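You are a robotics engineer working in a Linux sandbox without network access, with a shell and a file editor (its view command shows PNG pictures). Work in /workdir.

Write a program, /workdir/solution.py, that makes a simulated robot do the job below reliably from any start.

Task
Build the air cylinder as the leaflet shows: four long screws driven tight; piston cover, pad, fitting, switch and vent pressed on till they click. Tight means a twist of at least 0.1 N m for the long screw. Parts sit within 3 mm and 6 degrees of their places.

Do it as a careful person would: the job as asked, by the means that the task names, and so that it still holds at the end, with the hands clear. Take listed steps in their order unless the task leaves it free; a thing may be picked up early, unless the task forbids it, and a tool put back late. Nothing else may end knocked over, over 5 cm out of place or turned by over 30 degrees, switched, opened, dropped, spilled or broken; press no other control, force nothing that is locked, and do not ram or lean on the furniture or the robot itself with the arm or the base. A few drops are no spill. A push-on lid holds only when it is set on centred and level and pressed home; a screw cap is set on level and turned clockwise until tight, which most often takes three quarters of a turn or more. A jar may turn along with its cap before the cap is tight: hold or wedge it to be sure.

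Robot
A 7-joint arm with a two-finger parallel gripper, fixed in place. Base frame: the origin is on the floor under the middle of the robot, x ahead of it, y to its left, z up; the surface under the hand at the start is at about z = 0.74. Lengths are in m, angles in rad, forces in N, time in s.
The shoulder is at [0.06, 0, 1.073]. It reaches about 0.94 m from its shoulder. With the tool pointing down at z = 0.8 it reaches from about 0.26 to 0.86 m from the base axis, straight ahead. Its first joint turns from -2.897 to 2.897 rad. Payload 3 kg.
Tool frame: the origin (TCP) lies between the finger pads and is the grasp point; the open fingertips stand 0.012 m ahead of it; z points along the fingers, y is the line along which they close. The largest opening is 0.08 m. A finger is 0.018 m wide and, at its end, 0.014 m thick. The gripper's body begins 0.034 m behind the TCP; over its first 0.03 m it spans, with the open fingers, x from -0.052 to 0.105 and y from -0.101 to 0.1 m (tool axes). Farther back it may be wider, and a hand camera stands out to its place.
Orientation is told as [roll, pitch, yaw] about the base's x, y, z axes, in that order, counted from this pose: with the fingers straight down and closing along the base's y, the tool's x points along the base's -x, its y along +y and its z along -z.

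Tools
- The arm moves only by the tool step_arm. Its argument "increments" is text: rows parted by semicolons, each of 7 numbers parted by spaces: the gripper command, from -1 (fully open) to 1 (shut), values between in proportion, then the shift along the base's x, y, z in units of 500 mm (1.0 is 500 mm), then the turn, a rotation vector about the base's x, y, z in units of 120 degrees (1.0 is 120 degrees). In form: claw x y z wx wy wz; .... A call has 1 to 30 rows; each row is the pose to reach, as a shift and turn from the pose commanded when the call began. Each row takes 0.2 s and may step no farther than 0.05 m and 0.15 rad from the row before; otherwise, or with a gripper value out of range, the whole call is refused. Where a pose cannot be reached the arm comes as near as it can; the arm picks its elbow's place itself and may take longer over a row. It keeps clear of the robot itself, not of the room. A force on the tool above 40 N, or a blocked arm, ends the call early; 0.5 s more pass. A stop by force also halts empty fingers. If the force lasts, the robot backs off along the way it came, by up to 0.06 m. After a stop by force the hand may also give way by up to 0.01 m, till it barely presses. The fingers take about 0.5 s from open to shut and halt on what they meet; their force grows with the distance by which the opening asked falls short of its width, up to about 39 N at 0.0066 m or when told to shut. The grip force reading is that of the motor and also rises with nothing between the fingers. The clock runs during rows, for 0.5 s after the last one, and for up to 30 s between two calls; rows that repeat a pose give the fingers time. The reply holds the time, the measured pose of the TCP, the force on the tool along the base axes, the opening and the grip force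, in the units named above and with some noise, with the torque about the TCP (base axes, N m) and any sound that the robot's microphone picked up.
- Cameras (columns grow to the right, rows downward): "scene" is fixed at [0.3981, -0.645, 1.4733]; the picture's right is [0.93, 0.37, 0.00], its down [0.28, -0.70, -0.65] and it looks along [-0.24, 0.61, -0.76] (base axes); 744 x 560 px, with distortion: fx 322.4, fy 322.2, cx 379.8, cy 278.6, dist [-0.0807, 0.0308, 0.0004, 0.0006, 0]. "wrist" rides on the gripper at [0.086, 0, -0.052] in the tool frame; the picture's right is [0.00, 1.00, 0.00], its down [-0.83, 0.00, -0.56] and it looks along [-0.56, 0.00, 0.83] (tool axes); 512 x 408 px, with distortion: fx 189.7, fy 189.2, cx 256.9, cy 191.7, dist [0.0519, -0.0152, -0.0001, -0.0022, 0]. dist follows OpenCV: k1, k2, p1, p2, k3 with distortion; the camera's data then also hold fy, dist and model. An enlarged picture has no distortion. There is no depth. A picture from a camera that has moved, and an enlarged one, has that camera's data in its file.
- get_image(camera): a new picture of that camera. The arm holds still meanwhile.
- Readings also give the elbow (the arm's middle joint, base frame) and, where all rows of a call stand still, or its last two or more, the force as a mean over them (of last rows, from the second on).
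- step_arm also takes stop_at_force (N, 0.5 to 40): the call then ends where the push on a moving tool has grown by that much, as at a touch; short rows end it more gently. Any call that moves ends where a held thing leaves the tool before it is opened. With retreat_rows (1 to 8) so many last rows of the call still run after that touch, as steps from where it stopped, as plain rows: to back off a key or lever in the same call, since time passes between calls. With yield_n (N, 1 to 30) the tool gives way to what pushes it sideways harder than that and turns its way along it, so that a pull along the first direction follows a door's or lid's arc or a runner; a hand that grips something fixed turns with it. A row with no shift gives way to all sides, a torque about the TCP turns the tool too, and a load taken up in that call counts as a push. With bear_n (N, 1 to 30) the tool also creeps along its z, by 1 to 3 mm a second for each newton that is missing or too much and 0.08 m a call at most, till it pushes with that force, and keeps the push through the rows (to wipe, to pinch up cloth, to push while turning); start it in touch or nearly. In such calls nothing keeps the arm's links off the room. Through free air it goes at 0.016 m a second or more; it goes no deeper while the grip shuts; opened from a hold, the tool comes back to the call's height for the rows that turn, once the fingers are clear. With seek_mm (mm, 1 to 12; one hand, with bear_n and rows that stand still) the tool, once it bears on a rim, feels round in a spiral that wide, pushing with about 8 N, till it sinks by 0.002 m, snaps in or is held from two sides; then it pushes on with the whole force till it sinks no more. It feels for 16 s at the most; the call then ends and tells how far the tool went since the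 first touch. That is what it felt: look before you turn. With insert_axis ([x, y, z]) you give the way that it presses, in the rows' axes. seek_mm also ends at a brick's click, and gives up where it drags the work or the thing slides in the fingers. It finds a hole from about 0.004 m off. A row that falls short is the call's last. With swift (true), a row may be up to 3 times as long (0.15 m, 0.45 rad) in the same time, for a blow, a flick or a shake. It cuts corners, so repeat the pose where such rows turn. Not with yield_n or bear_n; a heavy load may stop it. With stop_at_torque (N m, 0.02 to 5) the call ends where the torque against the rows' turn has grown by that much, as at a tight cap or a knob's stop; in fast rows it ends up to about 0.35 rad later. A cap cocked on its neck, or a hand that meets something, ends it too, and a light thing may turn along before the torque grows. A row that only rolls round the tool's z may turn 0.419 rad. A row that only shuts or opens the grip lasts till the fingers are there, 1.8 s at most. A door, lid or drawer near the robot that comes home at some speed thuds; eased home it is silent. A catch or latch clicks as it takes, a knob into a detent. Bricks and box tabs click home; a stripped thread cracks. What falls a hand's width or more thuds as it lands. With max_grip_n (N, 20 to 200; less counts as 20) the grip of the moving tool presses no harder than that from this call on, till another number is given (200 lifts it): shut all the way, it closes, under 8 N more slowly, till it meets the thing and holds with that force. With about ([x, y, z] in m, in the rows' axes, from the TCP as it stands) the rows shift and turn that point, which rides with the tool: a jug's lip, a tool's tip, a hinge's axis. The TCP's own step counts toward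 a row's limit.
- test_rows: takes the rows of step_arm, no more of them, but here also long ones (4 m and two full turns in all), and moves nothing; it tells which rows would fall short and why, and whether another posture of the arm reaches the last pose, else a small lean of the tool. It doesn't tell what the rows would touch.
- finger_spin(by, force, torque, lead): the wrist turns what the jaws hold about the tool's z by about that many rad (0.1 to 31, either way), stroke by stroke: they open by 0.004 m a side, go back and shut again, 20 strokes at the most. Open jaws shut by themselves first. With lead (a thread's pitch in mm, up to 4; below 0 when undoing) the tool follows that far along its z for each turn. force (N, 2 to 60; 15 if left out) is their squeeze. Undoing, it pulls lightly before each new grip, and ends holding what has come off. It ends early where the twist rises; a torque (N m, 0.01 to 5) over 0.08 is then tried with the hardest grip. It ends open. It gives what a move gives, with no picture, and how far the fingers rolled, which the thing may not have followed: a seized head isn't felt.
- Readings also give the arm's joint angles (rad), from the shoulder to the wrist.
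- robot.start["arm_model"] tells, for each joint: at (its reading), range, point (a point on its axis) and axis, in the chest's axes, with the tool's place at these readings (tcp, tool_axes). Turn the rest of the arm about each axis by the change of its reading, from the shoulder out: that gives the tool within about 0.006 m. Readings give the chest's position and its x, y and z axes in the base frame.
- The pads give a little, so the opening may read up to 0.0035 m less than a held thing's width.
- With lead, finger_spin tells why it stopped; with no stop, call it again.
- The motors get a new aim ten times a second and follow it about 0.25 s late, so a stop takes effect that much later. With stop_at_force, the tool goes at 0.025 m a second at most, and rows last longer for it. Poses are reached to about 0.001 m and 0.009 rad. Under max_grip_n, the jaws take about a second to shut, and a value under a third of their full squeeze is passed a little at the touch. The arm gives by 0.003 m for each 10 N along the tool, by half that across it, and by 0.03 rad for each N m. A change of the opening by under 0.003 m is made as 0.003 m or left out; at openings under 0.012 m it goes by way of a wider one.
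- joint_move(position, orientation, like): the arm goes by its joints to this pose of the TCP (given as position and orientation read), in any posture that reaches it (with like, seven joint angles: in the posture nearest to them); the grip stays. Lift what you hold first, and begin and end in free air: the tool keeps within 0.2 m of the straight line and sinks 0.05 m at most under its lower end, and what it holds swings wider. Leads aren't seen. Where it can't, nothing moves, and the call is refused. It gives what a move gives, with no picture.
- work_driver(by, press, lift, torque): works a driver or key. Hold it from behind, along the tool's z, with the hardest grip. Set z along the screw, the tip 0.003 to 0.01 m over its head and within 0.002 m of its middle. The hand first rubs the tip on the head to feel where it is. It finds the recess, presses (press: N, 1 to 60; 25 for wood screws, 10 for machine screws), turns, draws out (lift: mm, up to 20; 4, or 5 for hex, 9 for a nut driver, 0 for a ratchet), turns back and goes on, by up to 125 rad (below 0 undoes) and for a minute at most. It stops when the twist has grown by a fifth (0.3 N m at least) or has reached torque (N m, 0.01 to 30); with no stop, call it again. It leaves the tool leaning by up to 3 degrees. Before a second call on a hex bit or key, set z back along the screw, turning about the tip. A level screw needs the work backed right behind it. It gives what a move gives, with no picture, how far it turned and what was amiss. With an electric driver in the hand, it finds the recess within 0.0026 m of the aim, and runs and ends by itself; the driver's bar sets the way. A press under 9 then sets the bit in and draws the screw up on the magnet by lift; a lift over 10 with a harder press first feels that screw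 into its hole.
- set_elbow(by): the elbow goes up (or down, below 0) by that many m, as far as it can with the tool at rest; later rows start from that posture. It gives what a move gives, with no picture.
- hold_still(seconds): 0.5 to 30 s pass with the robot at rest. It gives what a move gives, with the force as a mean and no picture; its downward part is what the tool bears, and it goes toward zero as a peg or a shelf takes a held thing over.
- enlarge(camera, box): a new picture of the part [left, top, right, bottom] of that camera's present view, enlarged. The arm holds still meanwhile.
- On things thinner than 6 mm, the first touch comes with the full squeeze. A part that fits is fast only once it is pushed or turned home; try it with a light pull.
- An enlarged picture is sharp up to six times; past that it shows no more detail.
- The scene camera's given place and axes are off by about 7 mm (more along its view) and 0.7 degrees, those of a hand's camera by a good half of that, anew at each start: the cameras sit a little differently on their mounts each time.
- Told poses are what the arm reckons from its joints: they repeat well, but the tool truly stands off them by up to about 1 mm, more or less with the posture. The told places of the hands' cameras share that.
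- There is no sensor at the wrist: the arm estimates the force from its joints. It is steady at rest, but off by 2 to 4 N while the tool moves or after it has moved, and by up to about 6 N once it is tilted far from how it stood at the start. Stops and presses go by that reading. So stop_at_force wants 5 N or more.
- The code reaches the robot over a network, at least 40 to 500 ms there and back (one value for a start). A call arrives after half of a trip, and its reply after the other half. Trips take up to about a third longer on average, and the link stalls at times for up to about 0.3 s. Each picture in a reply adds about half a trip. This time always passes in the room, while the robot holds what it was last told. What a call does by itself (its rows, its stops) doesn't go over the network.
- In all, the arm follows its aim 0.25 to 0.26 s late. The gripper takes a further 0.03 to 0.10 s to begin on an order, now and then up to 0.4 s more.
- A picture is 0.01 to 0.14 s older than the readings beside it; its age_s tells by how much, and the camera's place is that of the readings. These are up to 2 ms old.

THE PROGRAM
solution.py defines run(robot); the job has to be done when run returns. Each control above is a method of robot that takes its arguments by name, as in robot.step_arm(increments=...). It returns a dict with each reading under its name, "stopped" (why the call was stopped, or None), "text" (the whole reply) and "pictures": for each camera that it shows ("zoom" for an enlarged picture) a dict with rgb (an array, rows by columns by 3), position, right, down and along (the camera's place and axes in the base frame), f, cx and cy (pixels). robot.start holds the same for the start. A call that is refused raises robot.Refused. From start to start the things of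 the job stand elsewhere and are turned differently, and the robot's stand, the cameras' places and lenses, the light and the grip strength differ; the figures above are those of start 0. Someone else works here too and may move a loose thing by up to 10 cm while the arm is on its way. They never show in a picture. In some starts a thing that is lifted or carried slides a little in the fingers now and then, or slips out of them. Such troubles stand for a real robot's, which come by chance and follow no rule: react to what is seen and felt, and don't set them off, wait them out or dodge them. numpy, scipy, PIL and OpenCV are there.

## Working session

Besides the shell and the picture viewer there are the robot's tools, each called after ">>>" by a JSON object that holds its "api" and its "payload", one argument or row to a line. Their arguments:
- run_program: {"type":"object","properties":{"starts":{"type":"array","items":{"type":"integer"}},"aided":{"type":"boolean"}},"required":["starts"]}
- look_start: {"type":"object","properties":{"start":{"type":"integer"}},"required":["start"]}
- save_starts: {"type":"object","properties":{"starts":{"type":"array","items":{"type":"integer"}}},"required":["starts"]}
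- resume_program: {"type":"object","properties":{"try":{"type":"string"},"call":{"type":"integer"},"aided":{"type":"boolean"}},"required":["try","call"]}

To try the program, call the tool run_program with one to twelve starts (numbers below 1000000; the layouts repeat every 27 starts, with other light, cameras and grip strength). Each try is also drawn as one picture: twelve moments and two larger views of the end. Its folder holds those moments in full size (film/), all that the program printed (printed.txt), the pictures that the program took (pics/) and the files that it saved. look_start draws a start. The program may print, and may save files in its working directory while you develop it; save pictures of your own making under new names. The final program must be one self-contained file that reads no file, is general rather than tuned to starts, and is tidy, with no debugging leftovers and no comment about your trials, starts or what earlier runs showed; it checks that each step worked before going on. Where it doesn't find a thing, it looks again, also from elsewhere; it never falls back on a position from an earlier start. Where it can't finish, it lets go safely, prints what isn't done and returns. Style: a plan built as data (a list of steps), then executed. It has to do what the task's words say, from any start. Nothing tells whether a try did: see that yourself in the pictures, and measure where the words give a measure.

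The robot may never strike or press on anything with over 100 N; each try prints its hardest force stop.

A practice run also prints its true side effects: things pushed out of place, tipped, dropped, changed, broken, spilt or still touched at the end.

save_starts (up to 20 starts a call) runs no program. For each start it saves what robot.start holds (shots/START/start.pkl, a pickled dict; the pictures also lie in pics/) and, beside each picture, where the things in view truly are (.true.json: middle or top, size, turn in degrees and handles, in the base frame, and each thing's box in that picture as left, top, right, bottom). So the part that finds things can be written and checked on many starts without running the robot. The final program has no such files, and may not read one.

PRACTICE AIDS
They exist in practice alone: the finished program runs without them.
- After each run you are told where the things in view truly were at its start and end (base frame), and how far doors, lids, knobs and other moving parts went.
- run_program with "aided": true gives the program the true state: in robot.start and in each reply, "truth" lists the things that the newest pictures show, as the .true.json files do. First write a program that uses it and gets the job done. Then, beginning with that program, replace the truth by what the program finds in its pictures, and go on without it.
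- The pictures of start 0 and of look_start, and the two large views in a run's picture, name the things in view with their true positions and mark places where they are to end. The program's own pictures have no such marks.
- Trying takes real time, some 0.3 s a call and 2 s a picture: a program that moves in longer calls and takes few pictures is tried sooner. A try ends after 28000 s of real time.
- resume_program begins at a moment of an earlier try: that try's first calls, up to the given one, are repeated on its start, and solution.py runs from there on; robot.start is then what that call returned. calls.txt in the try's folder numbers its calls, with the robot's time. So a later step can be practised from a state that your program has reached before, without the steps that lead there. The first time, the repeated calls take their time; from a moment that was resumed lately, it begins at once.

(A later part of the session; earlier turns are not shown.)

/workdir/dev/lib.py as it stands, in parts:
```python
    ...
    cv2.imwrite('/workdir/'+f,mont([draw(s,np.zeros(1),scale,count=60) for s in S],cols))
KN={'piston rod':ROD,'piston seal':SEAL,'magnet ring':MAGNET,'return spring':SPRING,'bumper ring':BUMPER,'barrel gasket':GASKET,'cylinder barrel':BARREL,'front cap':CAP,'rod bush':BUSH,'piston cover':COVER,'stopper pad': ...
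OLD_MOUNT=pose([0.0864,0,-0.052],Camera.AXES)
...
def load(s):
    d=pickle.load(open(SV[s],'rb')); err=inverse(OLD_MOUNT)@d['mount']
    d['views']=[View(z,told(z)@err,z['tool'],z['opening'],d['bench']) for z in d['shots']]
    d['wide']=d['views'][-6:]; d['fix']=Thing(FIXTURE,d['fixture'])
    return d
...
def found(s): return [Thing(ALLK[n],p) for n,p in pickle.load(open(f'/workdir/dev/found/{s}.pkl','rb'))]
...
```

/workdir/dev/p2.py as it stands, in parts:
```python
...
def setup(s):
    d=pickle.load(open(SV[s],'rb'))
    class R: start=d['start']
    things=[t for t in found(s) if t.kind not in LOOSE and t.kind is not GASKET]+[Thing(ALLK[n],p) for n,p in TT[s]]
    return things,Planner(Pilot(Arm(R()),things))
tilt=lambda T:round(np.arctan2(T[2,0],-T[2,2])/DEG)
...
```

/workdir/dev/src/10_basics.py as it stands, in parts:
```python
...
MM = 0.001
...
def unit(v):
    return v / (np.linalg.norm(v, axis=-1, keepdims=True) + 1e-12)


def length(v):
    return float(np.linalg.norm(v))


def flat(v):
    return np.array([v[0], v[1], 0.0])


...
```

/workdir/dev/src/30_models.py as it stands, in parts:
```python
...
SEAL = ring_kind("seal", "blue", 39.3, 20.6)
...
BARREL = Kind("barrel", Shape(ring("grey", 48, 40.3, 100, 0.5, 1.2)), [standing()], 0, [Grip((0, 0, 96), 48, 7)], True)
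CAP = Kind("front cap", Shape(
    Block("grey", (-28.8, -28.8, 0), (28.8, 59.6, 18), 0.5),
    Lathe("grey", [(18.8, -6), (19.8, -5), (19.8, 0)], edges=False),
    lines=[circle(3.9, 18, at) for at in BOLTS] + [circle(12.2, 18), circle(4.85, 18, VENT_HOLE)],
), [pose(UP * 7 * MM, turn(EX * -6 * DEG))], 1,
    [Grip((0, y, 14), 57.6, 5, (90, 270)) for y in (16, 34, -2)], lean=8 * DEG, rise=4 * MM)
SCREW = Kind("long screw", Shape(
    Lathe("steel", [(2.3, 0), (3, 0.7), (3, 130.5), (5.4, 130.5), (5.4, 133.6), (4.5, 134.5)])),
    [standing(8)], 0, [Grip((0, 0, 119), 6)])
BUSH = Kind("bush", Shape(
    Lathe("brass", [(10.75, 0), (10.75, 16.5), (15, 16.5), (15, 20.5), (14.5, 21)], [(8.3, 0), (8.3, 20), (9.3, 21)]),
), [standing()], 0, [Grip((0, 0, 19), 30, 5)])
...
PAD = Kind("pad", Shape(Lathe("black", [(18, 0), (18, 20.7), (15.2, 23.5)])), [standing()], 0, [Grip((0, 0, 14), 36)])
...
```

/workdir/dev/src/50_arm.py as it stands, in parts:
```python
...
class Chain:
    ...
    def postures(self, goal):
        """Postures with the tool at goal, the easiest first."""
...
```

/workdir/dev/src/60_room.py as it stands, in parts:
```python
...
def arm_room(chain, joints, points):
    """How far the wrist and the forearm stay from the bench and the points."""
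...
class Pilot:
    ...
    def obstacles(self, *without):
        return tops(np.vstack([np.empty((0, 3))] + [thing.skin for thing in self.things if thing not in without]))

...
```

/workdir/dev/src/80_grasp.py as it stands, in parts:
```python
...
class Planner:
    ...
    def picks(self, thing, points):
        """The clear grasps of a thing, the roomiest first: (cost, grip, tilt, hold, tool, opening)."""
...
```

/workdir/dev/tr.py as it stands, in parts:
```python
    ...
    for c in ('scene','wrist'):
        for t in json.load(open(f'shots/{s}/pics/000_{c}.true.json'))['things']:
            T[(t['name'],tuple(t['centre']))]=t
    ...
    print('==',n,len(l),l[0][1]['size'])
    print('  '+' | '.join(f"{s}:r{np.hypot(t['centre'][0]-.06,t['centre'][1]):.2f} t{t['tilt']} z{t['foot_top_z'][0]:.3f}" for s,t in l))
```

```bash
cd /workdir; cat runs/024_start13/log.txt | cut -c1-150
```

```text
  33.0 hold                                     e=[0.00 0.00 0.00] r=[0.00 0.00 0.00] F=[0.40 0.80 -0.10]
  33.9 [  0.   0. -30.][0. 0. 0.]               e=[-0.50 0.50 0.10] r=[0.00 0.00 0.00] F=[-0.10 0.30 1.40]
  35.0 hold                                     e=[-0.60 0.50 0.10] r=[0.00 0.00 0.00] F=[-0.10 0.20 1.70]
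  37.6 hold                                     e=[-0.60 0.50 0.00] r=[0.00 0.00 0.00] F=[-0.20 0.20 1.70]
  38.4 [  0.   0. -10.][0. 0. 0.]               e=[-0.10 0.80 -0.10] r=[0.00 0.00 0.00] F=[-1.40 1.00 1.30]
  39.8 [  0.   0. -10.][0. 0. 0.]               e=[-0.40 0.70 0.30] r=[0.00 0.00 0.00] F=[-1.90 1.10 1.20]
  41.0 hold                                     e=[-0.50 0.60 0.40] r=[0.00 0.00 0.00] F=[-1.90 1.00 1.10]
  41.8 [0.5 0.  0. ][0. 0. 0.]                  e=[0.00 0.30 -0.50] r=[0.00 0.00 0.00] F=[-1.60 0.30 1.80]
  42.6 [0.5 0.  0. ][0. 0. 0.]                  e=[-0.60 0.30 -0.40] r=[0.00 0.00 0.00] F=[-1.80 0.20 1.80]
  43.4 [-0.5  0.   0. ][0. 0. 0.]               e=[-0.10 0.30 -0.40] r=[0.00 0.00 0.00] F=[-1.70 0.20 1.70]
  44.2 [-1.  0.  0.][0. 0. 0.]                  e=[0.00 0.70 -0.50] r=[0.00 0.00 0.00] F=[-0.50 0.30 1.50]
  45.1 [0. 1. 0.][0. 0. 0.]                     e=[0.00 -0.30 -0.50] r=[0.00 0.00 0.00] F=[-0.50 0.30 1.50]
  45.9 [ 0.  -0.5  0. ][0. 0. 0.]               e=[0.00 0.10 -0.50] r=[0.00 0.00 0.00] F=[-0.50 0.20 1.50]
  46.7 [ 0. -1.  0.][0. 0. 0.]                  e=[-0.30 0.80 -0.70] r=[0.00 0.00 0.00] F=[0.00 1.20 2.30]
  47.5 [2. 2. 0.][0. 0. 0.]                     e=[-0.30 0.10 -0.50] r=[0.00 0.00 0.00] F=[-1.30 1.50 1.40]
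  48.7 hold                                     e=[-0.40 0.00 -0.50] r=[0.00 0.00 0.00] F=[-1.30 1.40 1.40]
  49.5 [ 0.  0. -5.][0. 0. 0.]                  e=[0.30 0.20 -0.70] r=[0.00 0.00 0.00] F=[-1.60 0.20 0.70]
  50.3 [ 0.  0. -5.][0. 0. 0.]                  e=[0.00 0.30 0.40] r=[0.00 0.00 0.00] F=[-1.20 -0.20 1.20]
  51.1 [ 1.  0. -5.][0. 0. 0.]                  e=[0.00 0.00 -0.20] r=[0.00 0.00 0.00] F=[-0.50 -1.50 2.20]
  52.0 [-1.  0. -5.][0. 0. 0.]                  e=[-0.20 0.40 -0.30] r=[0.00 0.00 0.00] F=[1.90 0.50 1.60]
  52.8 [ 0.  1. -5.][0. 0. 0.]                  e=[0.40 0.50 0.00] r=[0.00 0.00 0.00] F=[-0.20 1.80 1.50]
  53.6 [ 0. -1. -5.][0. 0. 0.]                  e=[0.10 0.70 0.10] r=[0.00 0.00 0.00] F=[0.10 1.40 3.20]
  54.4 [ 0.  0. -5.][0.5 0.  0. ]               e=[-0.10 0.60 -0.30] r=[-0.07 -0.28 -0.00] F=[-0.10 -0.70 1.50]
  55.3 [ 0.  0. -5.][-0.5  0.   0. ]            e=[-0.30 0.50 -1.00] r=[-0.00 0.00 -0.00] F=[-0.90 0.60 0.90]
  56.1 [ 0.  0. -5.][0.  0.5 0. ]               e=[0.00 0.40 -0.10] r=[0.28 -0.07 -0.00] F=[-0.70 0.40 1.10]
  56.9 [ 0.  0. -5.][ 0.  -0.5  0. ]            e=[0.00 0.50 0.30] r=[0.03 -0.16 0.00] F=[-1.10 0.60 0.60]
  58.1 [  0.   0. -30.][0. 0. 0.]               e=[-0.30 0.50 -0.30] r=[0.05 -0.03 -0.00] F=[-0.80 0.20 2.00]
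  59.4 [ 0.  0. 30.][0. 0. 0.]                  e=[-0.50 0.40 0.30] r=[0.03 -0.16 0.00] F=[-0.10 -1.90 0.20]
  60.2 [  0.   0. -10.][0. 0. 0.]               e=[-0.30 0.50 0.10] r=[-0.01 -0.13 0.00] F=[-0.30 -0.60 0.60]
  61.3 hold                                     e=[-0.50 0.40 0.10] r=[0.05 -0.03 -0.00] F=[-0.30 -0.70 0.50]
  62.4 hold                                     e=[-0.50 0.40 0.00] r=[0.05 -0.03 -0.00] F=[-0.30 -0.70 0.50]
  63.5 hold                                     e=[-0.50 0.40 0.10] r=[0.05 -0.03 -0.00] F=[-0.30 -0.60 0.50]
  63.5 == STATE 0 call 55: end
```

```bash
cd /workdir; export OMP_NUM_THREADS=1 OPENBLAS_NUM_THREADS=1; cat > dev/t.py <<'EOF'
from p2 import *
import json
for s in range(27):
    T={}
    for c in ('scene','wrist'):
        j=json.load(open(f'shots/{s}/pics/000_{c}.true.json')); j=j['things'] if isinstance(j,dict) else j
        for t in j:
            if 'centre' in t: T[(t['name'],tuple(t['centre']))]=t
    T=list(T.values()); out=[]
    for i,a in enumerate(T):
        if a['name']=='front cap': out.append('cap tilt %s'%a.get('tilt'))
        elif a.get('foot_top_z',[0])[0]>0.7415 and a['name'] not in('barrel gasket','piston switch','long screw'): out.append('%s raised %s'%(a['name'],a['foot_top_z']))
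        elif 3<a.get('tilt',0)<80 or a.get('tilt',0)>97: out.append('%s tilt %s'%(a['name'],a['tilt']))
        for b in T[:i]:
            d=length(flat(np.subtract(a['centre'],b['centre'])))
            if d<(0.062 if 'front cap' in (a['name'],b['name']) else 0.04): out.append('%s~%s %.0f'%(a['name'],b['name'],d/MM))
    print(s,len(T),'; '.join(out))
print([ (t.kind.name,np.round(t.centre,3)) for t in found(9) if t.kind in (SEAL,CAP)])
for s,k in ((5,PAD),(10,PAD),(3,BUSH)):
    things,pl=setup(s); t=[t for t in things if t.kind is k][0]; things[:]=[o for o in things if o.kind is not SCREW]; pts=pl.pilot.obstacles(t)
    out=unit(flat(t.centre-pl.chain.shoulder)); print(s,length(flat(t.centre-pl.chain.shoulder)))
    for cost,grip,tl,hold,tool,op in pl.picks(t,pts):
        if tool[:3,2]@out>0.45:
            ps=pl.chain.postures(tool); print('  ',round(cost,1),tilt(tool),round(tool[:3,2]@out,2),'d %.3f'%length(tool[:3,3]-0.21*tool[:3,2]-pl.chain.shoulder),[(np.round(q,2),round(arm_room(pl.chain,q,pts),3)) for q in ps])
print(pl.chain.low,pl.chain.high)
EOF
python3 dev/t.py
```

```text
0 16 cap tilt 5
1 16 cap tilt 0
2 16 cap tilt 0
3 16 cap tilt 2
4 16 cap tilt 8
5 16 cap tilt 0
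6 16 cap tilt 10; air fitting~magnet ring 29
7 16 cap tilt 17
8 16 cap tilt 0; vent filter~piston seal 36
9 16 cap tilt 2; front cap~piston seal 39
10 16 cap tilt 0
11 16 cap tilt 7; air fitting tilt 101; air fitting~piston seal 28
12 16 cap tilt 0
13 16 cap tilt 0
14 16 piston rod raised [0.748, 0.904]; cap tilt 11; piston cover~piston rod 12
15 16 cap tilt 0
16 16 cap tilt 7
17 16 cap tilt 0
18 16 cap tilt 6
19 16 cap tilt 7; front cap~magnet ring 59
20 16 cap tilt 0
21 16 cap tilt 6
22 16 cap tilt 8; air fitting~piston seal 34
23 16 cap tilt 0
24 16 cap tilt 0
25 16 cap tilt 6
26 16 cap tilt 5
[('seal', array([0.187, 0.373, 0.744])), ('front cap', array([0.436, 0.175, 0.753])), ('seal', array([0.398, 0.181, 0.744]))]
5 0.8838382033800148
   2.0 40 0.47 d 0.804 []
10 0.8749244418339158
3 0.886548389378838
[-2.8223 -1.6879 -2.8223  0.55   -2.8223 -0.536  -3.6077] [2.8223 1.6879 2.8223 2.9969 2.8223 3.0841 2.0369]
```

```bash
cd /workdir; ls; ls dev dev/src; wc -l dev/src/*; cat dev/mk.sh; cat dev/h.py
```

```text
dev
pics
runs
shots
solution.py
start0
dev:
base.py
cal1.py
cal2.py
cal3.py
cal4.py
cal5.py
cal6.py
cfg.json
col1.py
d1.py
d2.py
d3.py
e1.py
e2.py
e3.py
e4.py
eye4.pkl
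found
h.py
hand.py
leaf.png
lib.py
m0.png
m12.png
m6.png
mk.sh
mont.py
p1.py
p2.py
p3.py
rect.py
show.png
show.py
show2.png
src
stitch.py
sv.py
t.py
tr.py
v.py
x1.py
x2.py

dev/src:
10_basics.py
20_shapes.py
30_models.py
40_sight.py
45_finding.py
50_arm.py
60_room.py
70_survey.py
80_grasp.py
90_skills.py
95_plan.py
  105 dev/src/10_basics.py
  178 dev/src/20_shapes.py
  170 dev/src/30_models.py
  222 dev/src/40_sight.py
  213 dev/src/45_finding.py
  214 dev/src/50_arm.py
  119 dev/src/60_room.py
  151 dev/src/70_survey.py
  121 dev/src/80_grasp.py
  110 dev/src/90_skills.py
  151 dev/src/95_plan.py
 1754 total
#!/bin/sh
# usage: dev/mk.sh '{"resume":..., "until":..}'
cd /workdir; echo "${1:-{\}}" > dev/cfg.json; cat dev/src/*.py dev/h.py > solution.py; python3 -c "import ast;ast.parse(open('solution.py').read())"; cat dev/cfg.json


# ---------------------------------------------------------------- DEV HARNESS
import pickle, os, json, time, traceback
CFG = json.load(open('/workdir/dev/cfg.json'))
KINDS = {k.name: k for k in list(globals().values()) if isinstance(k, Kind)}
LOG = []; PICS = [0]; CLOCK = [0.0]; CALLS = [0]
def fmt(v):
    if isinstance(v, str) or v is None: return str(v)
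    a = np.asarray(v, float)
    return '%.2f' % a if a.ndim == 0 else '[' + ' '.join('%.2f' % x for x in a.ravel()) + ']'
def log(s):
    with open('log.txt', 'a') as f: f.write('%6.1f %s\n' % (CLOCK[0], s))
def NOTE(*a, view=None, things=(), quiet=False, **k):
    tag = ''
    if view is not None:
        PICS[0] += 1; tag = ' #%d' % PICS[0]
        pickle.dump(dict(rgb=view.rgb, f=view.f, c=view.centre + 0.5, camera=view.camera, tool=view.tool, hand=view.hand.kind.shape.solids[0].centre, bench=view.bench,
                         opening=JOB[0].arm.opening, things=[(t.kind.name, t.pose) for t in things], all=[(t.kind.name, t.pose) for t in JOB[0].pilot.things], tag=' '.join(map(str, a))), open('v%03d.pkl' % PICS[0], 'wb'))
    log(' '.join(map(str, a)) + ' ' + ' '.join(f'{n}={fmt(v)}' for n, v in k.items()) + tag)
JOB = [None]
class Tap:
    def __init__(s, robot, start): s.robot, s.start, s.Refused, s.last = robot, start, robot.Refused, robot.start
    def __getattr__(s, n):
        f = getattr(s.robot, n)
        def call(**k):
            try: r = f(**k)
            except s.Refused as e:
                log(f'   REFUSED {n}: {e}'); raise
            CLOCK[0] = r.get('clock', CLOCK[0]); CALLS[0] += 1
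            if 'position' in r: s.last = r
            extra = [x for x in r if x not in ('clock', 'position', 'orientation', 'ft_force', 'moment', 'gripper_width', 'grip_force', 'joint angles', 'elbow', 'chest position', 'chest axes', 'stopped', 'text', 'pictures', 'truth', 'mean force') and not x.startswith(('joints allow', 'stopped in'))]
            if r.get('stopped') or (extra and n != 'enlarge'): log(f'   {n}: stopped={str(r.get("stopped"))[:60]} F={fmt(r.get("ft_force", 0))} ' + ' '.join(f'{x}={r[x]}' for x in extra))
            with open('replies.txt', 'a') as g: g.write(f'--- {CALLS[0]} {n} ' + ' '.join(f'{a}={b}' for a, b in k.items() if a != 'increments') + '\n' + r.get('text', '') + '\n')
            return r
        return call
def save_state(job, name, index):
    sv, cam = job.surveyor, job.camera
    start = dict(job.arm.robot.start)
    pickle.dump(dict(start=start, index=index, calls=CALLS[0], things=[(t.kind.name, t.pose) for t in sv.things], built=[sv.things.index(t) for t in sv.built],
                     told_mount=cam.told_mount, error=cam.error, bench=cam.bench, offset=job.arm.offset, claw=job.arm.claw), open(f'state{index:02d}.pkl', 'wb'))
    log(f'== STATE {index} call {CALLS[0]}: {name}')
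def load_state(robot, path):
    d = pickle.load(open(path, 'rb')); job = Job(Tap(robot, d['start'])); sv, cam = job.surveyor, job.camera
    sv.things.extend(Thing(KINDS[n], p) for n, p in d['things']); sv.built.extend(sv.things[i] for i in d['built']); sv.fixture = sv.built[0]
    cam.told_mount, cam.error, cam.bench, job.arm.offset, job.arm.claw = d['told_mount'], d['error'], d['bench'], d['offset'], d['claw']
    CALLS[0] = d['calls']
    if 'position' in robot.start: job.arm.read(robot.start)
    else: job.arm.read(job.arm.robot.hold_still(seconds=0.5))
    return job, d['index']
def run(robot):
    t0 = time.time()
    try:
        if CFG.get('resume'):
            job, first = load_state(robot, CFG['resume']); JOB[0] = job
        else:
            job, first = Job(Tap(robot, robot.start)), 0; JOB[0] = job
            job.surveyor.survey()
            log('found: ' + ', '.join(t.kind.name for t in job.surveyor.things))
        if CFG.get('exec'): exec(open(CFG['exec']).read(), {**globals(), 'job': job})
        for index, step in list(enumerate(PLAN))[first:CFG.get('until', 99)]:
            save_state(job, step, index)
            job.do(step)
        save_state(job, 'end', max(first, min(len(PLAN), CFG.get('until', 99))))
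    except Exception:
        log(traceback.format_exc()); print('EXC', traceback.format_exc()[-300:])
    print('real %.0f s' % (time.time() - t0))
```

```bash
cd /workdir; cat dev/src/10_basics* dev/src/20_shapes* dev/src/30_models*
```

```text
"""Builds the air cylinder of the leaflet.

The wrist camera is calibrated on the fixture and the bench is surveyed. Every
part is then measured where it lies, gripped clear of its neighbours, measured
again in the fingers, set in its place and checked there.
"""
from copy import copy
from dataclasses import dataclass, field, replace
from functools import cached_property, lru_cache

import cv2
import numpy as np
from scipy.optimize import least_squares
from scipy.spatial import cKDTree
from scipy.spatial.transform import Rotation

MM = 0.001
DEG = np.pi / 180
EX, EY, UP = np.eye(3)
BENCH_Z = 0.74
SKIN_STEP = 4 * MM
TOOL_DOWN = np.diag([-1.0, 1.0, -1.0])
WIDE_OPEN = 0.08


class Trouble(Exception):
    """A step did not work as it should."""


# ---------------------------------------------------------------- geometry

def unit(v):
    return v / (np.linalg.norm(v, axis=-1, keepdims=True) + 1e-12)


def length(v):
    return float(np.linalg.norm(v))


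def flat(v):
    return np.array([v[0], v[1], 0.0])


def turn(rotvec):
    return cv2.Rodrigues(np.asarray(rotvec, float))[0]


def turn_between(a, b):
    """The shortest turn that takes direction a to direction b."""
    return turn(unit(np.cross(a, b)) * angle_between(a, b))


def rotvec_of(rot):
    return Rotation.from_matrix(rot).as_rotvec()


def angle_between(a, b):
    return float(np.arctan2(length(np.cross(a, b)), np.dot(a, b)))


def heading(v):
    return float(np.arctan2(v[1], v[0]))


def wrap(angle, period=2 * np.pi):
    return (angle + period / 2) % period - period / 2


def pose(p=(0, 0, 0), rot=None):
    t = np.eye(4)
    t[:3, 3] = p
    if rot is not None:
        t[:3, :3] = rot
    return t


def inverse(t):
    return pose(-t[:3, :3].T @ t[:3, 3], t[:3, :3].T)


def apply(t, points):
    return np.asarray(points, float) @ t[:3, :3].T + t[:3, 3]


def shifted(t, by):
    return pose(t[:3, 3] + by, t[:3, :3])


def nudged(t, x, pivot=None):
    """The pose shifted by x[:3] and turned by x[3:] about a pivot, or else its own origin."""
    rot = turn(x[3:6])
    pivot = t[:3, 3] if pivot is None else pivot
    return pose(pivot + x[:3] + rot @ (t[:3, 3] - pivot), rot @ t[:3, :3])


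def blend(a, b, share):
    rot = turn(share * rotvec_of(b[:3, :3] @ a[:3, :3].T)) @ a[:3, :3]
    return pose(a[:3, 3] + share * (b[:3, 3] - a[:3, 3]), rot)


def tool_axes(yaw, tilt=0.0):
    """Fingers down with the camera behind them as seen along yaw; a positive
    tilt raises the camera's side."""
    return turn(UP * yaw) @ turn(EY * tilt) @ TOOL_DOWN

# ---------------------------------------------------------------- shapes

def box_crossing(points, way, half):
    """How far from the points lines along way enter and leave a box about the origin."""
    rate = 1 / np.where(np.abs(way) < 1e-9, 1e-9, way)
    middle, span = -points * rate, half * np.abs(rate)
    enter, leave = (middle - span).T, (middle + span).T
    return np.maximum(np.maximum(enter[0], enter[1]), enter[2]), np.minimum(np.minimum(leave[0], leave[1]), leave[2])


class Block:
    """A box between two corners, with rounded edges, in mm."""

    def __init__(self, paint, low, high, rounding=0.0):
        self.paint, self.rounding, self.lines = paint, rounding * MM, []
        low, high = np.array(low) * MM, np.array(high) * MM
        self.centre, self.half = (low + high) / 2, np.abs(high - low) / 2

    def distance(self, points):
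        q = np.abs(points - self.centre) - self.half
        return np.linalg.norm(np.maximum(q, 0), axis=-1) + np.minimum(q.max(-1), 0)

    def hides(self, points, way):
        enter, leave = box_crossing(points - self.centre, way, self.half - 0.3 * self.rounding - 0.1 * MM)
        return np.minimum(leave, 1) > np.maximum(enter, 0)

    def outline(self, eye):
        """The twelve edges, each where an eye sees it on its rounding."""
        lines, core = [], self.half - self.rounding
        for along, u, v in (np.roll(np.eye(3), k, 0) for k in range(3)):
            for out in (u + v, u - v, v - u, -u - v):
                middle = self.centre + core * out
                side = unit(u * ((eye - middle) @ v) - v * ((eye - middle) @ u))
                side *= np.sign(side @ out)
                way = side if (side * out >= 0).all() else unit(out)
                lines.append(middle + self.rounding * way + np.outer([-1, 1], core * along))
        return lines

    def skin(self):
        step = max(SKIN_STEP, length(self.half) / 25)
        ticks = [np.linspace(-h, h, int(2 * h / step) + 2) for h in self.half]
        grid = np.stack(np.meshgrid(*ticks), -1).reshape(-1, 3)
        return self.centre + grid[(np.abs(grid) > self.half - 1e-9).any(1)]


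class Lathe:
    """A turned body, from its outer and inner profiles: (radius, height) in mm."""

    def __init__(self, paint, outer, inner=(), edges=True):
        self.paint = paint
        self.outer = np.array(outer, float) * MM
        self.inner = np.array(inner, float).reshape(-1, 2) * MM
        low, high = self.outer[0, 1], self.outer[-1, 1]
        self.centre = UP * (low + high) / 2
        self.half = np.array([self.outer[:, 0].max(), self.outer[:, 0].max(), (high - low) / 2])
        self.bands = [(a, b) for a, b in zip(self.outer, self.outer[1:]) if b[1] > a[1]]
        self.lines = [circle(r / MM, z / MM) for r, z in [*self.outer, *self.inner] if edges]

    def distance(self, points):
        """The distance from the body with its bore filled."""
        r, z = np.hypot(points[..., 0], points[..., 1]), points[..., 2]
        gaps = []
        for a, b in self.bands:
            side, end = r - max(a[0], b[0]), np.maximum(a[1] - z, z - b[1])
            gaps.append(np.hypot(np.maximum(side, 0), np.maximum(end, 0))
                        + np.minimum(np.maximum(side, end), 0))
        return np.min(gaps, 0)

    def contains(self, points):
        r, z = np.hypot(points[..., 0], points[..., 1]), points[..., 2]
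        slack = 0.1 * MM
        inside = (z > self.outer[0, 1] + slack) & (z < self.outer[-1, 1] - slack)
        for dz in (-slack / 2, slack / 2):
            inside &= r < np.interp(z + dz, self.outer[:, 1], self.outer[:, 0]) - slack
            if len(self.inner):
                inside &= r > np.interp(z + dz, self.inner[:, 1], self.inner[:, 0]) + slack
        return inside

    def hides(self, points, way):
        enter, leave = box_crossing(points - self.centre, way, self.half)
        enter, leave = np.maximum(enter, 0), np.minimum(leave, 1)
        hidden = leave > enter
        steps = enter[hidden, None] + (leave - enter)[hidden, None] * np.linspace(0.05, 1, 32) ** 2
        hidden[hidden] = self.contains(points[hidden, None] + steps[..., None] * way[hidden, None]).any(1)
        return hidden

    def outline(self, eye):
        """The lines along which the body's sides turn away from an eye."""
        lines = []
        for a, b in self.bands:
            slope = (b[0] - a[0]) / (b[1] - a[1])
            cos = (a[0] + slope * (eye[2] - a[1])) / (np.hypot(eye[0], eye[1]) + 1e-9)
            if abs(cos) < 1 and b[1] - a[1] > 2 * MM:
                for side in (-1, 1):
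                    out = turn(UP * (heading(eye) + side * np.arccos(cos)))[:, 0]
                    lines.append(np.array([out * r + UP * z for r, z in (a, b)]))
        return lines

    def skin(self):
        bore = self.inner if len(self.inner) else self.outer[[0, -1]] * [0, 1]
        rim = np.vstack([bore[:1], self.outer, bore[::-1] if len(self.inner) else bore[1:]])
        rings = []
        for a, b in zip(rim, rim[1:]):
            for r, z in np.linspace(a, b, int(length(b - a) / SKIN_STEP) + 2)[:-1]:
                phi = np.linspace(0, 2 * np.pi, int(2 * np.pi * r / SKIN_STEP) + 2)[:-1]
                rings.append(np.stack([r * np.cos(phi), r * np.sin(phi), z + 0 * phi], 1))
        return np.vstack(rings)


class Coil(Lathe):
    """A wire spring, in mm. Its outline is that of the wire, and it hides nothing."""

    def __init__(self, paint, radius, wire, height, turns):
        super().__init__(paint, [(radius + wire, 0), (radius + wire, height)],
                         [(radius - wire, 0), (radius - wire, height)], edges=False)
        share = np.linspace(0, 1, 200)
        phi = 2 * np.pi * turns * share
        self.path = MM * np.stack([radius * np.cos(phi), radius * np.sin(phi), wire + share * (height - 2 * wire)], 1)
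        self.wire = wire * MM

    def hides(self, points, way):
        return np.zeros(len(points), bool)

    def outline(self, eye):
        side = self.wire * unit(np.cross(np.gradient(self.path, axis=0), eye - self.path))
        return [self.path + side, self.path - side]


def circle(radius, z, at=(0, 0)):
    phi = np.linspace(0, 2 * np.pi, 97)
    return MM * np.stack([at[0] + radius * np.cos(phi), at[1] + radius * np.sin(phi), z + 0 * phi], 1)


def rectangle(x0, y0, x1, y1, z):
    corners = MM * np.array([[x0, y0, z], [x1, y0, z], [x1, y1, z], [x0, y1, z]])
    return [corners[[i, (i + 1) % 4]] for i in range(4)]


def ring(paint, outer, inner, height, bevel=1.0, lead=1.0):
    ro, ri = outer / 2, inner / 2
    side = [(ro - bevel, 0), (ro, bevel), (ro, height - bevel), (ro - bevel, height)]
    bore = [(ri + lead, 0), (ri, lead), (ri, height - lead), (ri + lead, height)]
    return Lathe(paint, side if bevel else side[1:3], bore if lead else bore[1:3])


class Shape:
    """Solid bodies and further visible lines, in a thing's own frame."""

    def __init__(self, *solids, lines=()):
        self.solids = solids
        self.lines = [line for solid in solids for line in solid.lines] + list(lines)
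        skins = [solid.skin() for solid in solids]
        self.skin = np.vstack(skins)
        self.paints = np.repeat([solid.paint for solid in solids], [len(skin) for skin in skins])
        self.centre = (self.skin.min(0) + self.skin.max(0)) / 2
        self.radius = float(np.linalg.norm(self.skin - self.centre, axis=1).max())

    def distance(self, points):
        return np.min([solid.distance(points) for solid in self.solids], 0)

    def hides(self, points, eye):
        """Which points the shape hides from an eye, all in the shape's frame."""
        return np.any([solid.hides(points, eye - points) for solid in self.solids], 0)

    def edges(self, eye, step):
        """Points along the lines that an eye sees, and the lines' directions there."""
        points, ways = [], []
        for line in self.lines + [line for solid in self.solids for line in solid.outline(eye)]:
            run = np.r_[0, np.cumsum(np.linalg.norm(np.diff(line, axis=0), axis=1))]
            count = max(2, round(run[-1] / step))
            at = (np.arange(count) + 0.5) / count * run[-1]
            points.append(np.stack([np.interp(at, run, line[:, k]) for k in range(3)], 1))
            ways.append(unit(np.diff(line, axis=0))[np.searchsorted(run, at) - 1])
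        points, ways = np.vstack(points), np.vstack(ways)
        seen = ~self.hides(points, eye)
        return points[seen], ways[seen]


# ---------------------------------------------------------------- the things of the job

@dataclass(eq=False)
class Grip:
    """A way to hold a thing, in mm and degrees."""
    point: tuple                # midway between the fingers, in the thing's frame
    width: float
    depth: float = 9            # how far the fingertips go down past the point
    spins: tuple = ()           # turns of the hand about the thing's axis; any if it is round


@dataclass(eq=False)
class Kind:
    """What is known of a sort of thing beforehand."""
    name: str
    shape: Shape
    rests: list                 # the ways it stands or lies, as poses over a point of the bench
    folds: int = 0              # how often it looks the same in a turn about its axis; 0 if round
    grips: tuple = ()
    flips: bool = False         # either end may be up
    lean: float = 1 * DEG       # how far it may lean from a rest
    rise: float = 1 * MM        # how far it may lie above a rest

    def likenesses(self, steps=24):
        """The turns in its own frame that leave it as it was."""
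        spins = [pose(rot=turn(UP * a)) for a in np.linspace(0, 2 * np.pi, self.folds or steps, endpoint=False)]
        flip = pose(2 * self.shape.centre * UP, turn(EY * np.pi))
        return spins + [flip @ spin for spin in spins if self.flips]


@dataclass(eq=False)
class Thing:
    kind: Kind
    pose: np.ndarray

    @property
    def centre(self):
        return apply(self.pose, self.kind.shape.centre)

    @property
    def skin(self):
        return apply(self.pose, self.kind.shape.skin)

    def distance(self, points):
        return self.kind.shape.distance(apply(inverse(self.pose), points))

    def hides(self, points, eye):
        back = inverse(self.pose)
        return self.kind.shape.hides(apply(back, points), apply(back, eye))


def standing(height=0.0):
    return pose(UP * height * MM)


def lying(near, far):
    """The rest of a turned body on two points of its profile, (radius, height) in mm."""
    rot = turn(EY * (np.pi / 2 + np.arctan2(near[0] - far[0], far[1] - near[1])))
    return pose(-rot @ np.array([near[0], 0, near[1]]) * MM, rot)


def ring_kind(name, paint, outer, inner, bevel=1.0):
    return Kind(name, Shape(ring(paint, outer, inner, 8, bevel)), [standing()], 0, [Grip((0, 0, 4), outer, 3)], True)


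def rack_kind(name, x, y, height):
    return Kind(name, Shape(Block("wood", (-x, -y, 0), (x, y, height))), [standing()], 2)


BOLTS = [(x, y) for x in (-21.05, 21.05) for y in (-21.05, 21.05)]
PORT, POCKET, VENT_HOLE = (52.2, 0), (-49.7, 0), (0, 46.6)

FIXTURE = Kind("fixture", Shape(
    Block("grey", (-90, -55, 0), (90, 55, 12), 0.7),
    Block("grey", (-63.3, -29, 12), (67.7, 29, 34), 0.5),
    Block("yellow", (-70, -53, 11.7), (70, -47.4, 12.1)),
    Lathe("steel", [(19.8, 34), (19.8, 42.5), (18.3, 44)], [(6.05, 34), (6.05, 43), (7.05, 44)]),
    lines=[circle(5.67, 34, at) for at in BOLTS] + [circle(5.1, 34, PORT)] + rectangle(-55.1, -7.4, -44.3, 7.4, 34),
), [standing()], 1)
LEAFLET = Kind("leaflet", Shape(Block("paper", (-211, 0, -2), (211, 301, 0))),
               [pose(UP * 2 * MM, turn(EX * 60 * DEG))], 1)
DRIVER_RACK = rack_kind("driver rack", 95, 35, 70)
SCREW_RACK = rack_kind("screw rack", 85, 30, 58)
SWITCH_RACK = rack_kind("switch rack", 105, 30, 22)
CAP_HOLDER = rack_kind("cap holder", 55, 25, 11.3)
GASKET_HOLDER = Kind("gasket holder", Shape(
    Block("wood", (-30, -35, 0), (30, 35, 8)), Block("wood", (-8, -30, 8), (8, 30, 16))), [standing()], 2)
HAND_DRIVER = Kind("hand driver", Shape(
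    Lathe("lemon", [(10, 85), (11, 105), (15, 130), (15, 185), (11, 197)])), [standing()])
BIT_TIP = 5
DRIVER = Kind("electric driver", Shape(
    Lathe("steel", [(0.8, BIT_TIP), (3.3, BIT_TIP + 5), (3.3, 92)], edges=False),
    Lathe("black", [(4.5, 92), (14.2, 99.5), (14.2, 117)]),
    Block("scarlet", (-4, -32, 104), (4, 0, 112), 0.8),
    Block("scarlet", (-21, -21, 117), (21, 21, 226), 6.5),
    lines=[MM * np.array([[x, y, 131.4], [x, y, 195.5]]) for x in (-21.05, 21.05) for y in (-13, 13)]
    + [MM * np.array([[x, -13, z], [x, 13, z]]) for x in (-21.05, 21.05) for z in (131.4, 195.5)],
), [standing()], 1, [Grip((0, 0, 206), 42, spins=(0, 90, 180, 270))])

SWITCH = Kind("switch", Shape(
    Block("orange", (-4, -6, 0), (4, 6, 14), 1), Block("orange", (-6, -8, 14), (6, 8, 54), 1.3),
    lines=[circle(2, 54)]), [standing(8)], 2,
    [Grip((0, 0, 44), 16, spins=(0, 180)), Grip((0, 0, 44), 12, spins=(90, 270))])
GASKET = Kind("gasket", Shape(ring("red", 49.8, 40.3, 4, 0, 0)), [standing(16)], 0, [Grip((0, 0, 3), 50, 3.5)], True)
FITTING = Kind("fitting", Shape(
    Lathe("steel", [(2.9, 0), (3.9, 1), (3.9, 11.6), (8.7, 11.6), (8.7, 17.8)]),
    Lathe("black", [(7.25, 17.8), (7.25, 33.7)]),
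    Lathe("blue", [(7.6, 33.7), (7.6, 37.6)])), [lying((8, 14), (7.6, 37))], 0, [Grip((0, 0, 29), 15)], lean=3 * DEG)
ROD = Kind("rod", Shape(
    Lathe("steel", [(4.8, 0), (5.8, 1), (5.8, 8), (18.5, 8), (18.5, 13)]),
    Lathe("steel", [(10, 13), (10, 37), (9, 38)]),
    Lathe("steel", [(8, 38), (8, 141.5), (7, 142.5), (5, 142.5), (5, 154.5), (4, 155.5)]),
), [standing(), lying((18.5, 13), (8, 142))], 0,
    [Grip((0, 0, 131), 16), Grip((0, 0, 95), 16), Grip((0, 0, 70), 16)], rise=4 * MM)
SEAL = ring_kind("seal", "blue", 39.3, 20.6)
MAGNET = ring_kind("magnet", "brown", 37.1, 20.7)
COVER = ring_kind("piston cover", "white", 37.1, 16.5, 0)
SPRING = Kind("spring", Shape(Coil("steel", 11.5, 1, 39.5, 7)), [standing()], 0, [Grip((0, 0, 30), 25)], True)
BUMPER = ring_kind("bumper", "yellow", 30.1, 16.5)
BARREL = Kind("barrel", Shape(ring("grey", 48, 40.3, 100, 0.5, 1.2)), [standing()], 0, [Grip((0, 0, 96), 48, 7)], True)
CAP = Kind("front cap", Shape(
    Block("grey", (-28.8, -28.8, 0), (28.8, 59.6, 18), 0.5),
    Lathe("grey", [(18.8, -6), (19.8, -5), (19.8, 0)], edges=False),
    lines=[circle(3.9, 18, at) for at in BOLTS] + [circle(12.2, 18), circle(4.85, 18, VENT_HOLE)],
), [pose(UP * 7 * MM, turn(EX * -6 * DEG))], 1,
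    [Grip((0, y, 14), 57.6, 5, (90, 270)) for y in (16, 34, -2)], lean=8 * DEG, rise=4 * MM)
SCREW = Kind("long screw", Shape(
    Lathe("steel", [(2.3, 0), (3, 0.7), (3, 130.5), (5.4, 130.5), (5.4, 133.6), (4.5, 134.5)])),
    [standing(8)], 0, [Grip((0, 0, 119), 6)])
BUSH = Kind("bush", Shape(
    Lathe("brass", [(10.75, 0), (10.75, 16.5), (15, 16.5), (15, 20.5), (14.5, 21)], [(8.3, 0), (8.3, 20), (9.3, 21)]),
), [standing()], 0, [Grip((0, 0, 19), 30, 5)])
WIPER = ring_kind("wiper", "green", 26, 16.5)
PAD = Kind("pad", Shape(Lathe("black", [(18, 0), (18, 20.7), (15.2, 23.5)])), [standing()], 0, [Grip((0, 0, 14), 36)])
VENT = Kind("vent", Shape(
    Lathe("brass", [(2.95, 0), (3.95, 1), (3.95, 11), (9.3, 11), (9.3, 17)]),
    Lathe("ochre", [(8.5, 17), (7.5, 42), (5.5, 44)])), [lying((8.5, 14), (7.5, 42))], 0,
    [Grip((0, 0, 31), 16)], lean=3 * DEG)

LOOSE = [FITTING, ROD, SEAL, MAGNET, SEAL, COVER, SPRING, BUMPER, BARREL, CAP, BUSH, WIPER, PAD, VENT]
FURNITURE = {       # with what belongs to each piece, in its frame
    LEAFLET: [(LEAFLET, pose([0, 0.301, 0], turn(EX * -120 * DEG)))],
    DRIVER_RACK: [(DRIVER, pose([-0.043, 0, 0])), (HAND_DRIVER, pose([0.04, 0, 0]))],
    SCREW_RACK: [(SCREW, pose([x, 0, 0.008])) for x in (-0.06, -0.02, 0.02, 0.06)],
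    SWITCH_RACK: [(SWITCH, pose([0.075, 0, 0.008]))],
    GASKET_HOLDER: [(GASKET, standing(16))],
    CAP_HOLDER: [],
}


@lru_cache
def fingers_shape(opening_mm):
    """The fingers in the tool's frame."""
    gap = opening_mm / 2
    return Shape(*[Block("black", (-x, side * (gap + y0), z0), (x, side * (gap + y1), z1)) for side in (-1, 1)
                   for x, y0, y1, z0, z1 in [(9, 0, 14, -6, 12), (10, 4, 20, -20, -6), (11, 4, 27, -35, -20)]])


PALM = Shape(Block("white", (-23, -104, -50), (23, 104, -34)), Block("white", (-28, -104, -70), (28, 104, -50)),
             Block("white", (-32, -104, -104), (32, 104, -70)), Block("black", (-53, -16, -77), (-23, 16, -34)))
WRIST = Shape(Block("black", (23, -7, -92), (75, 7, -55)), Block("black", (70, -16, -72), (106, 16, -35)),
              Block("white", (-45, -45, -170), (45, 45, -104)), Block("white", (-33, -95, -152), (33, 95, -104)))


@lru_cache
def hand_kind(opening_mm):
    """What the wrist camera can see of the hand."""
    return Kind("hand", Shape(*fingers_shape(opening_mm).solids, *PALM.solids), [])
```

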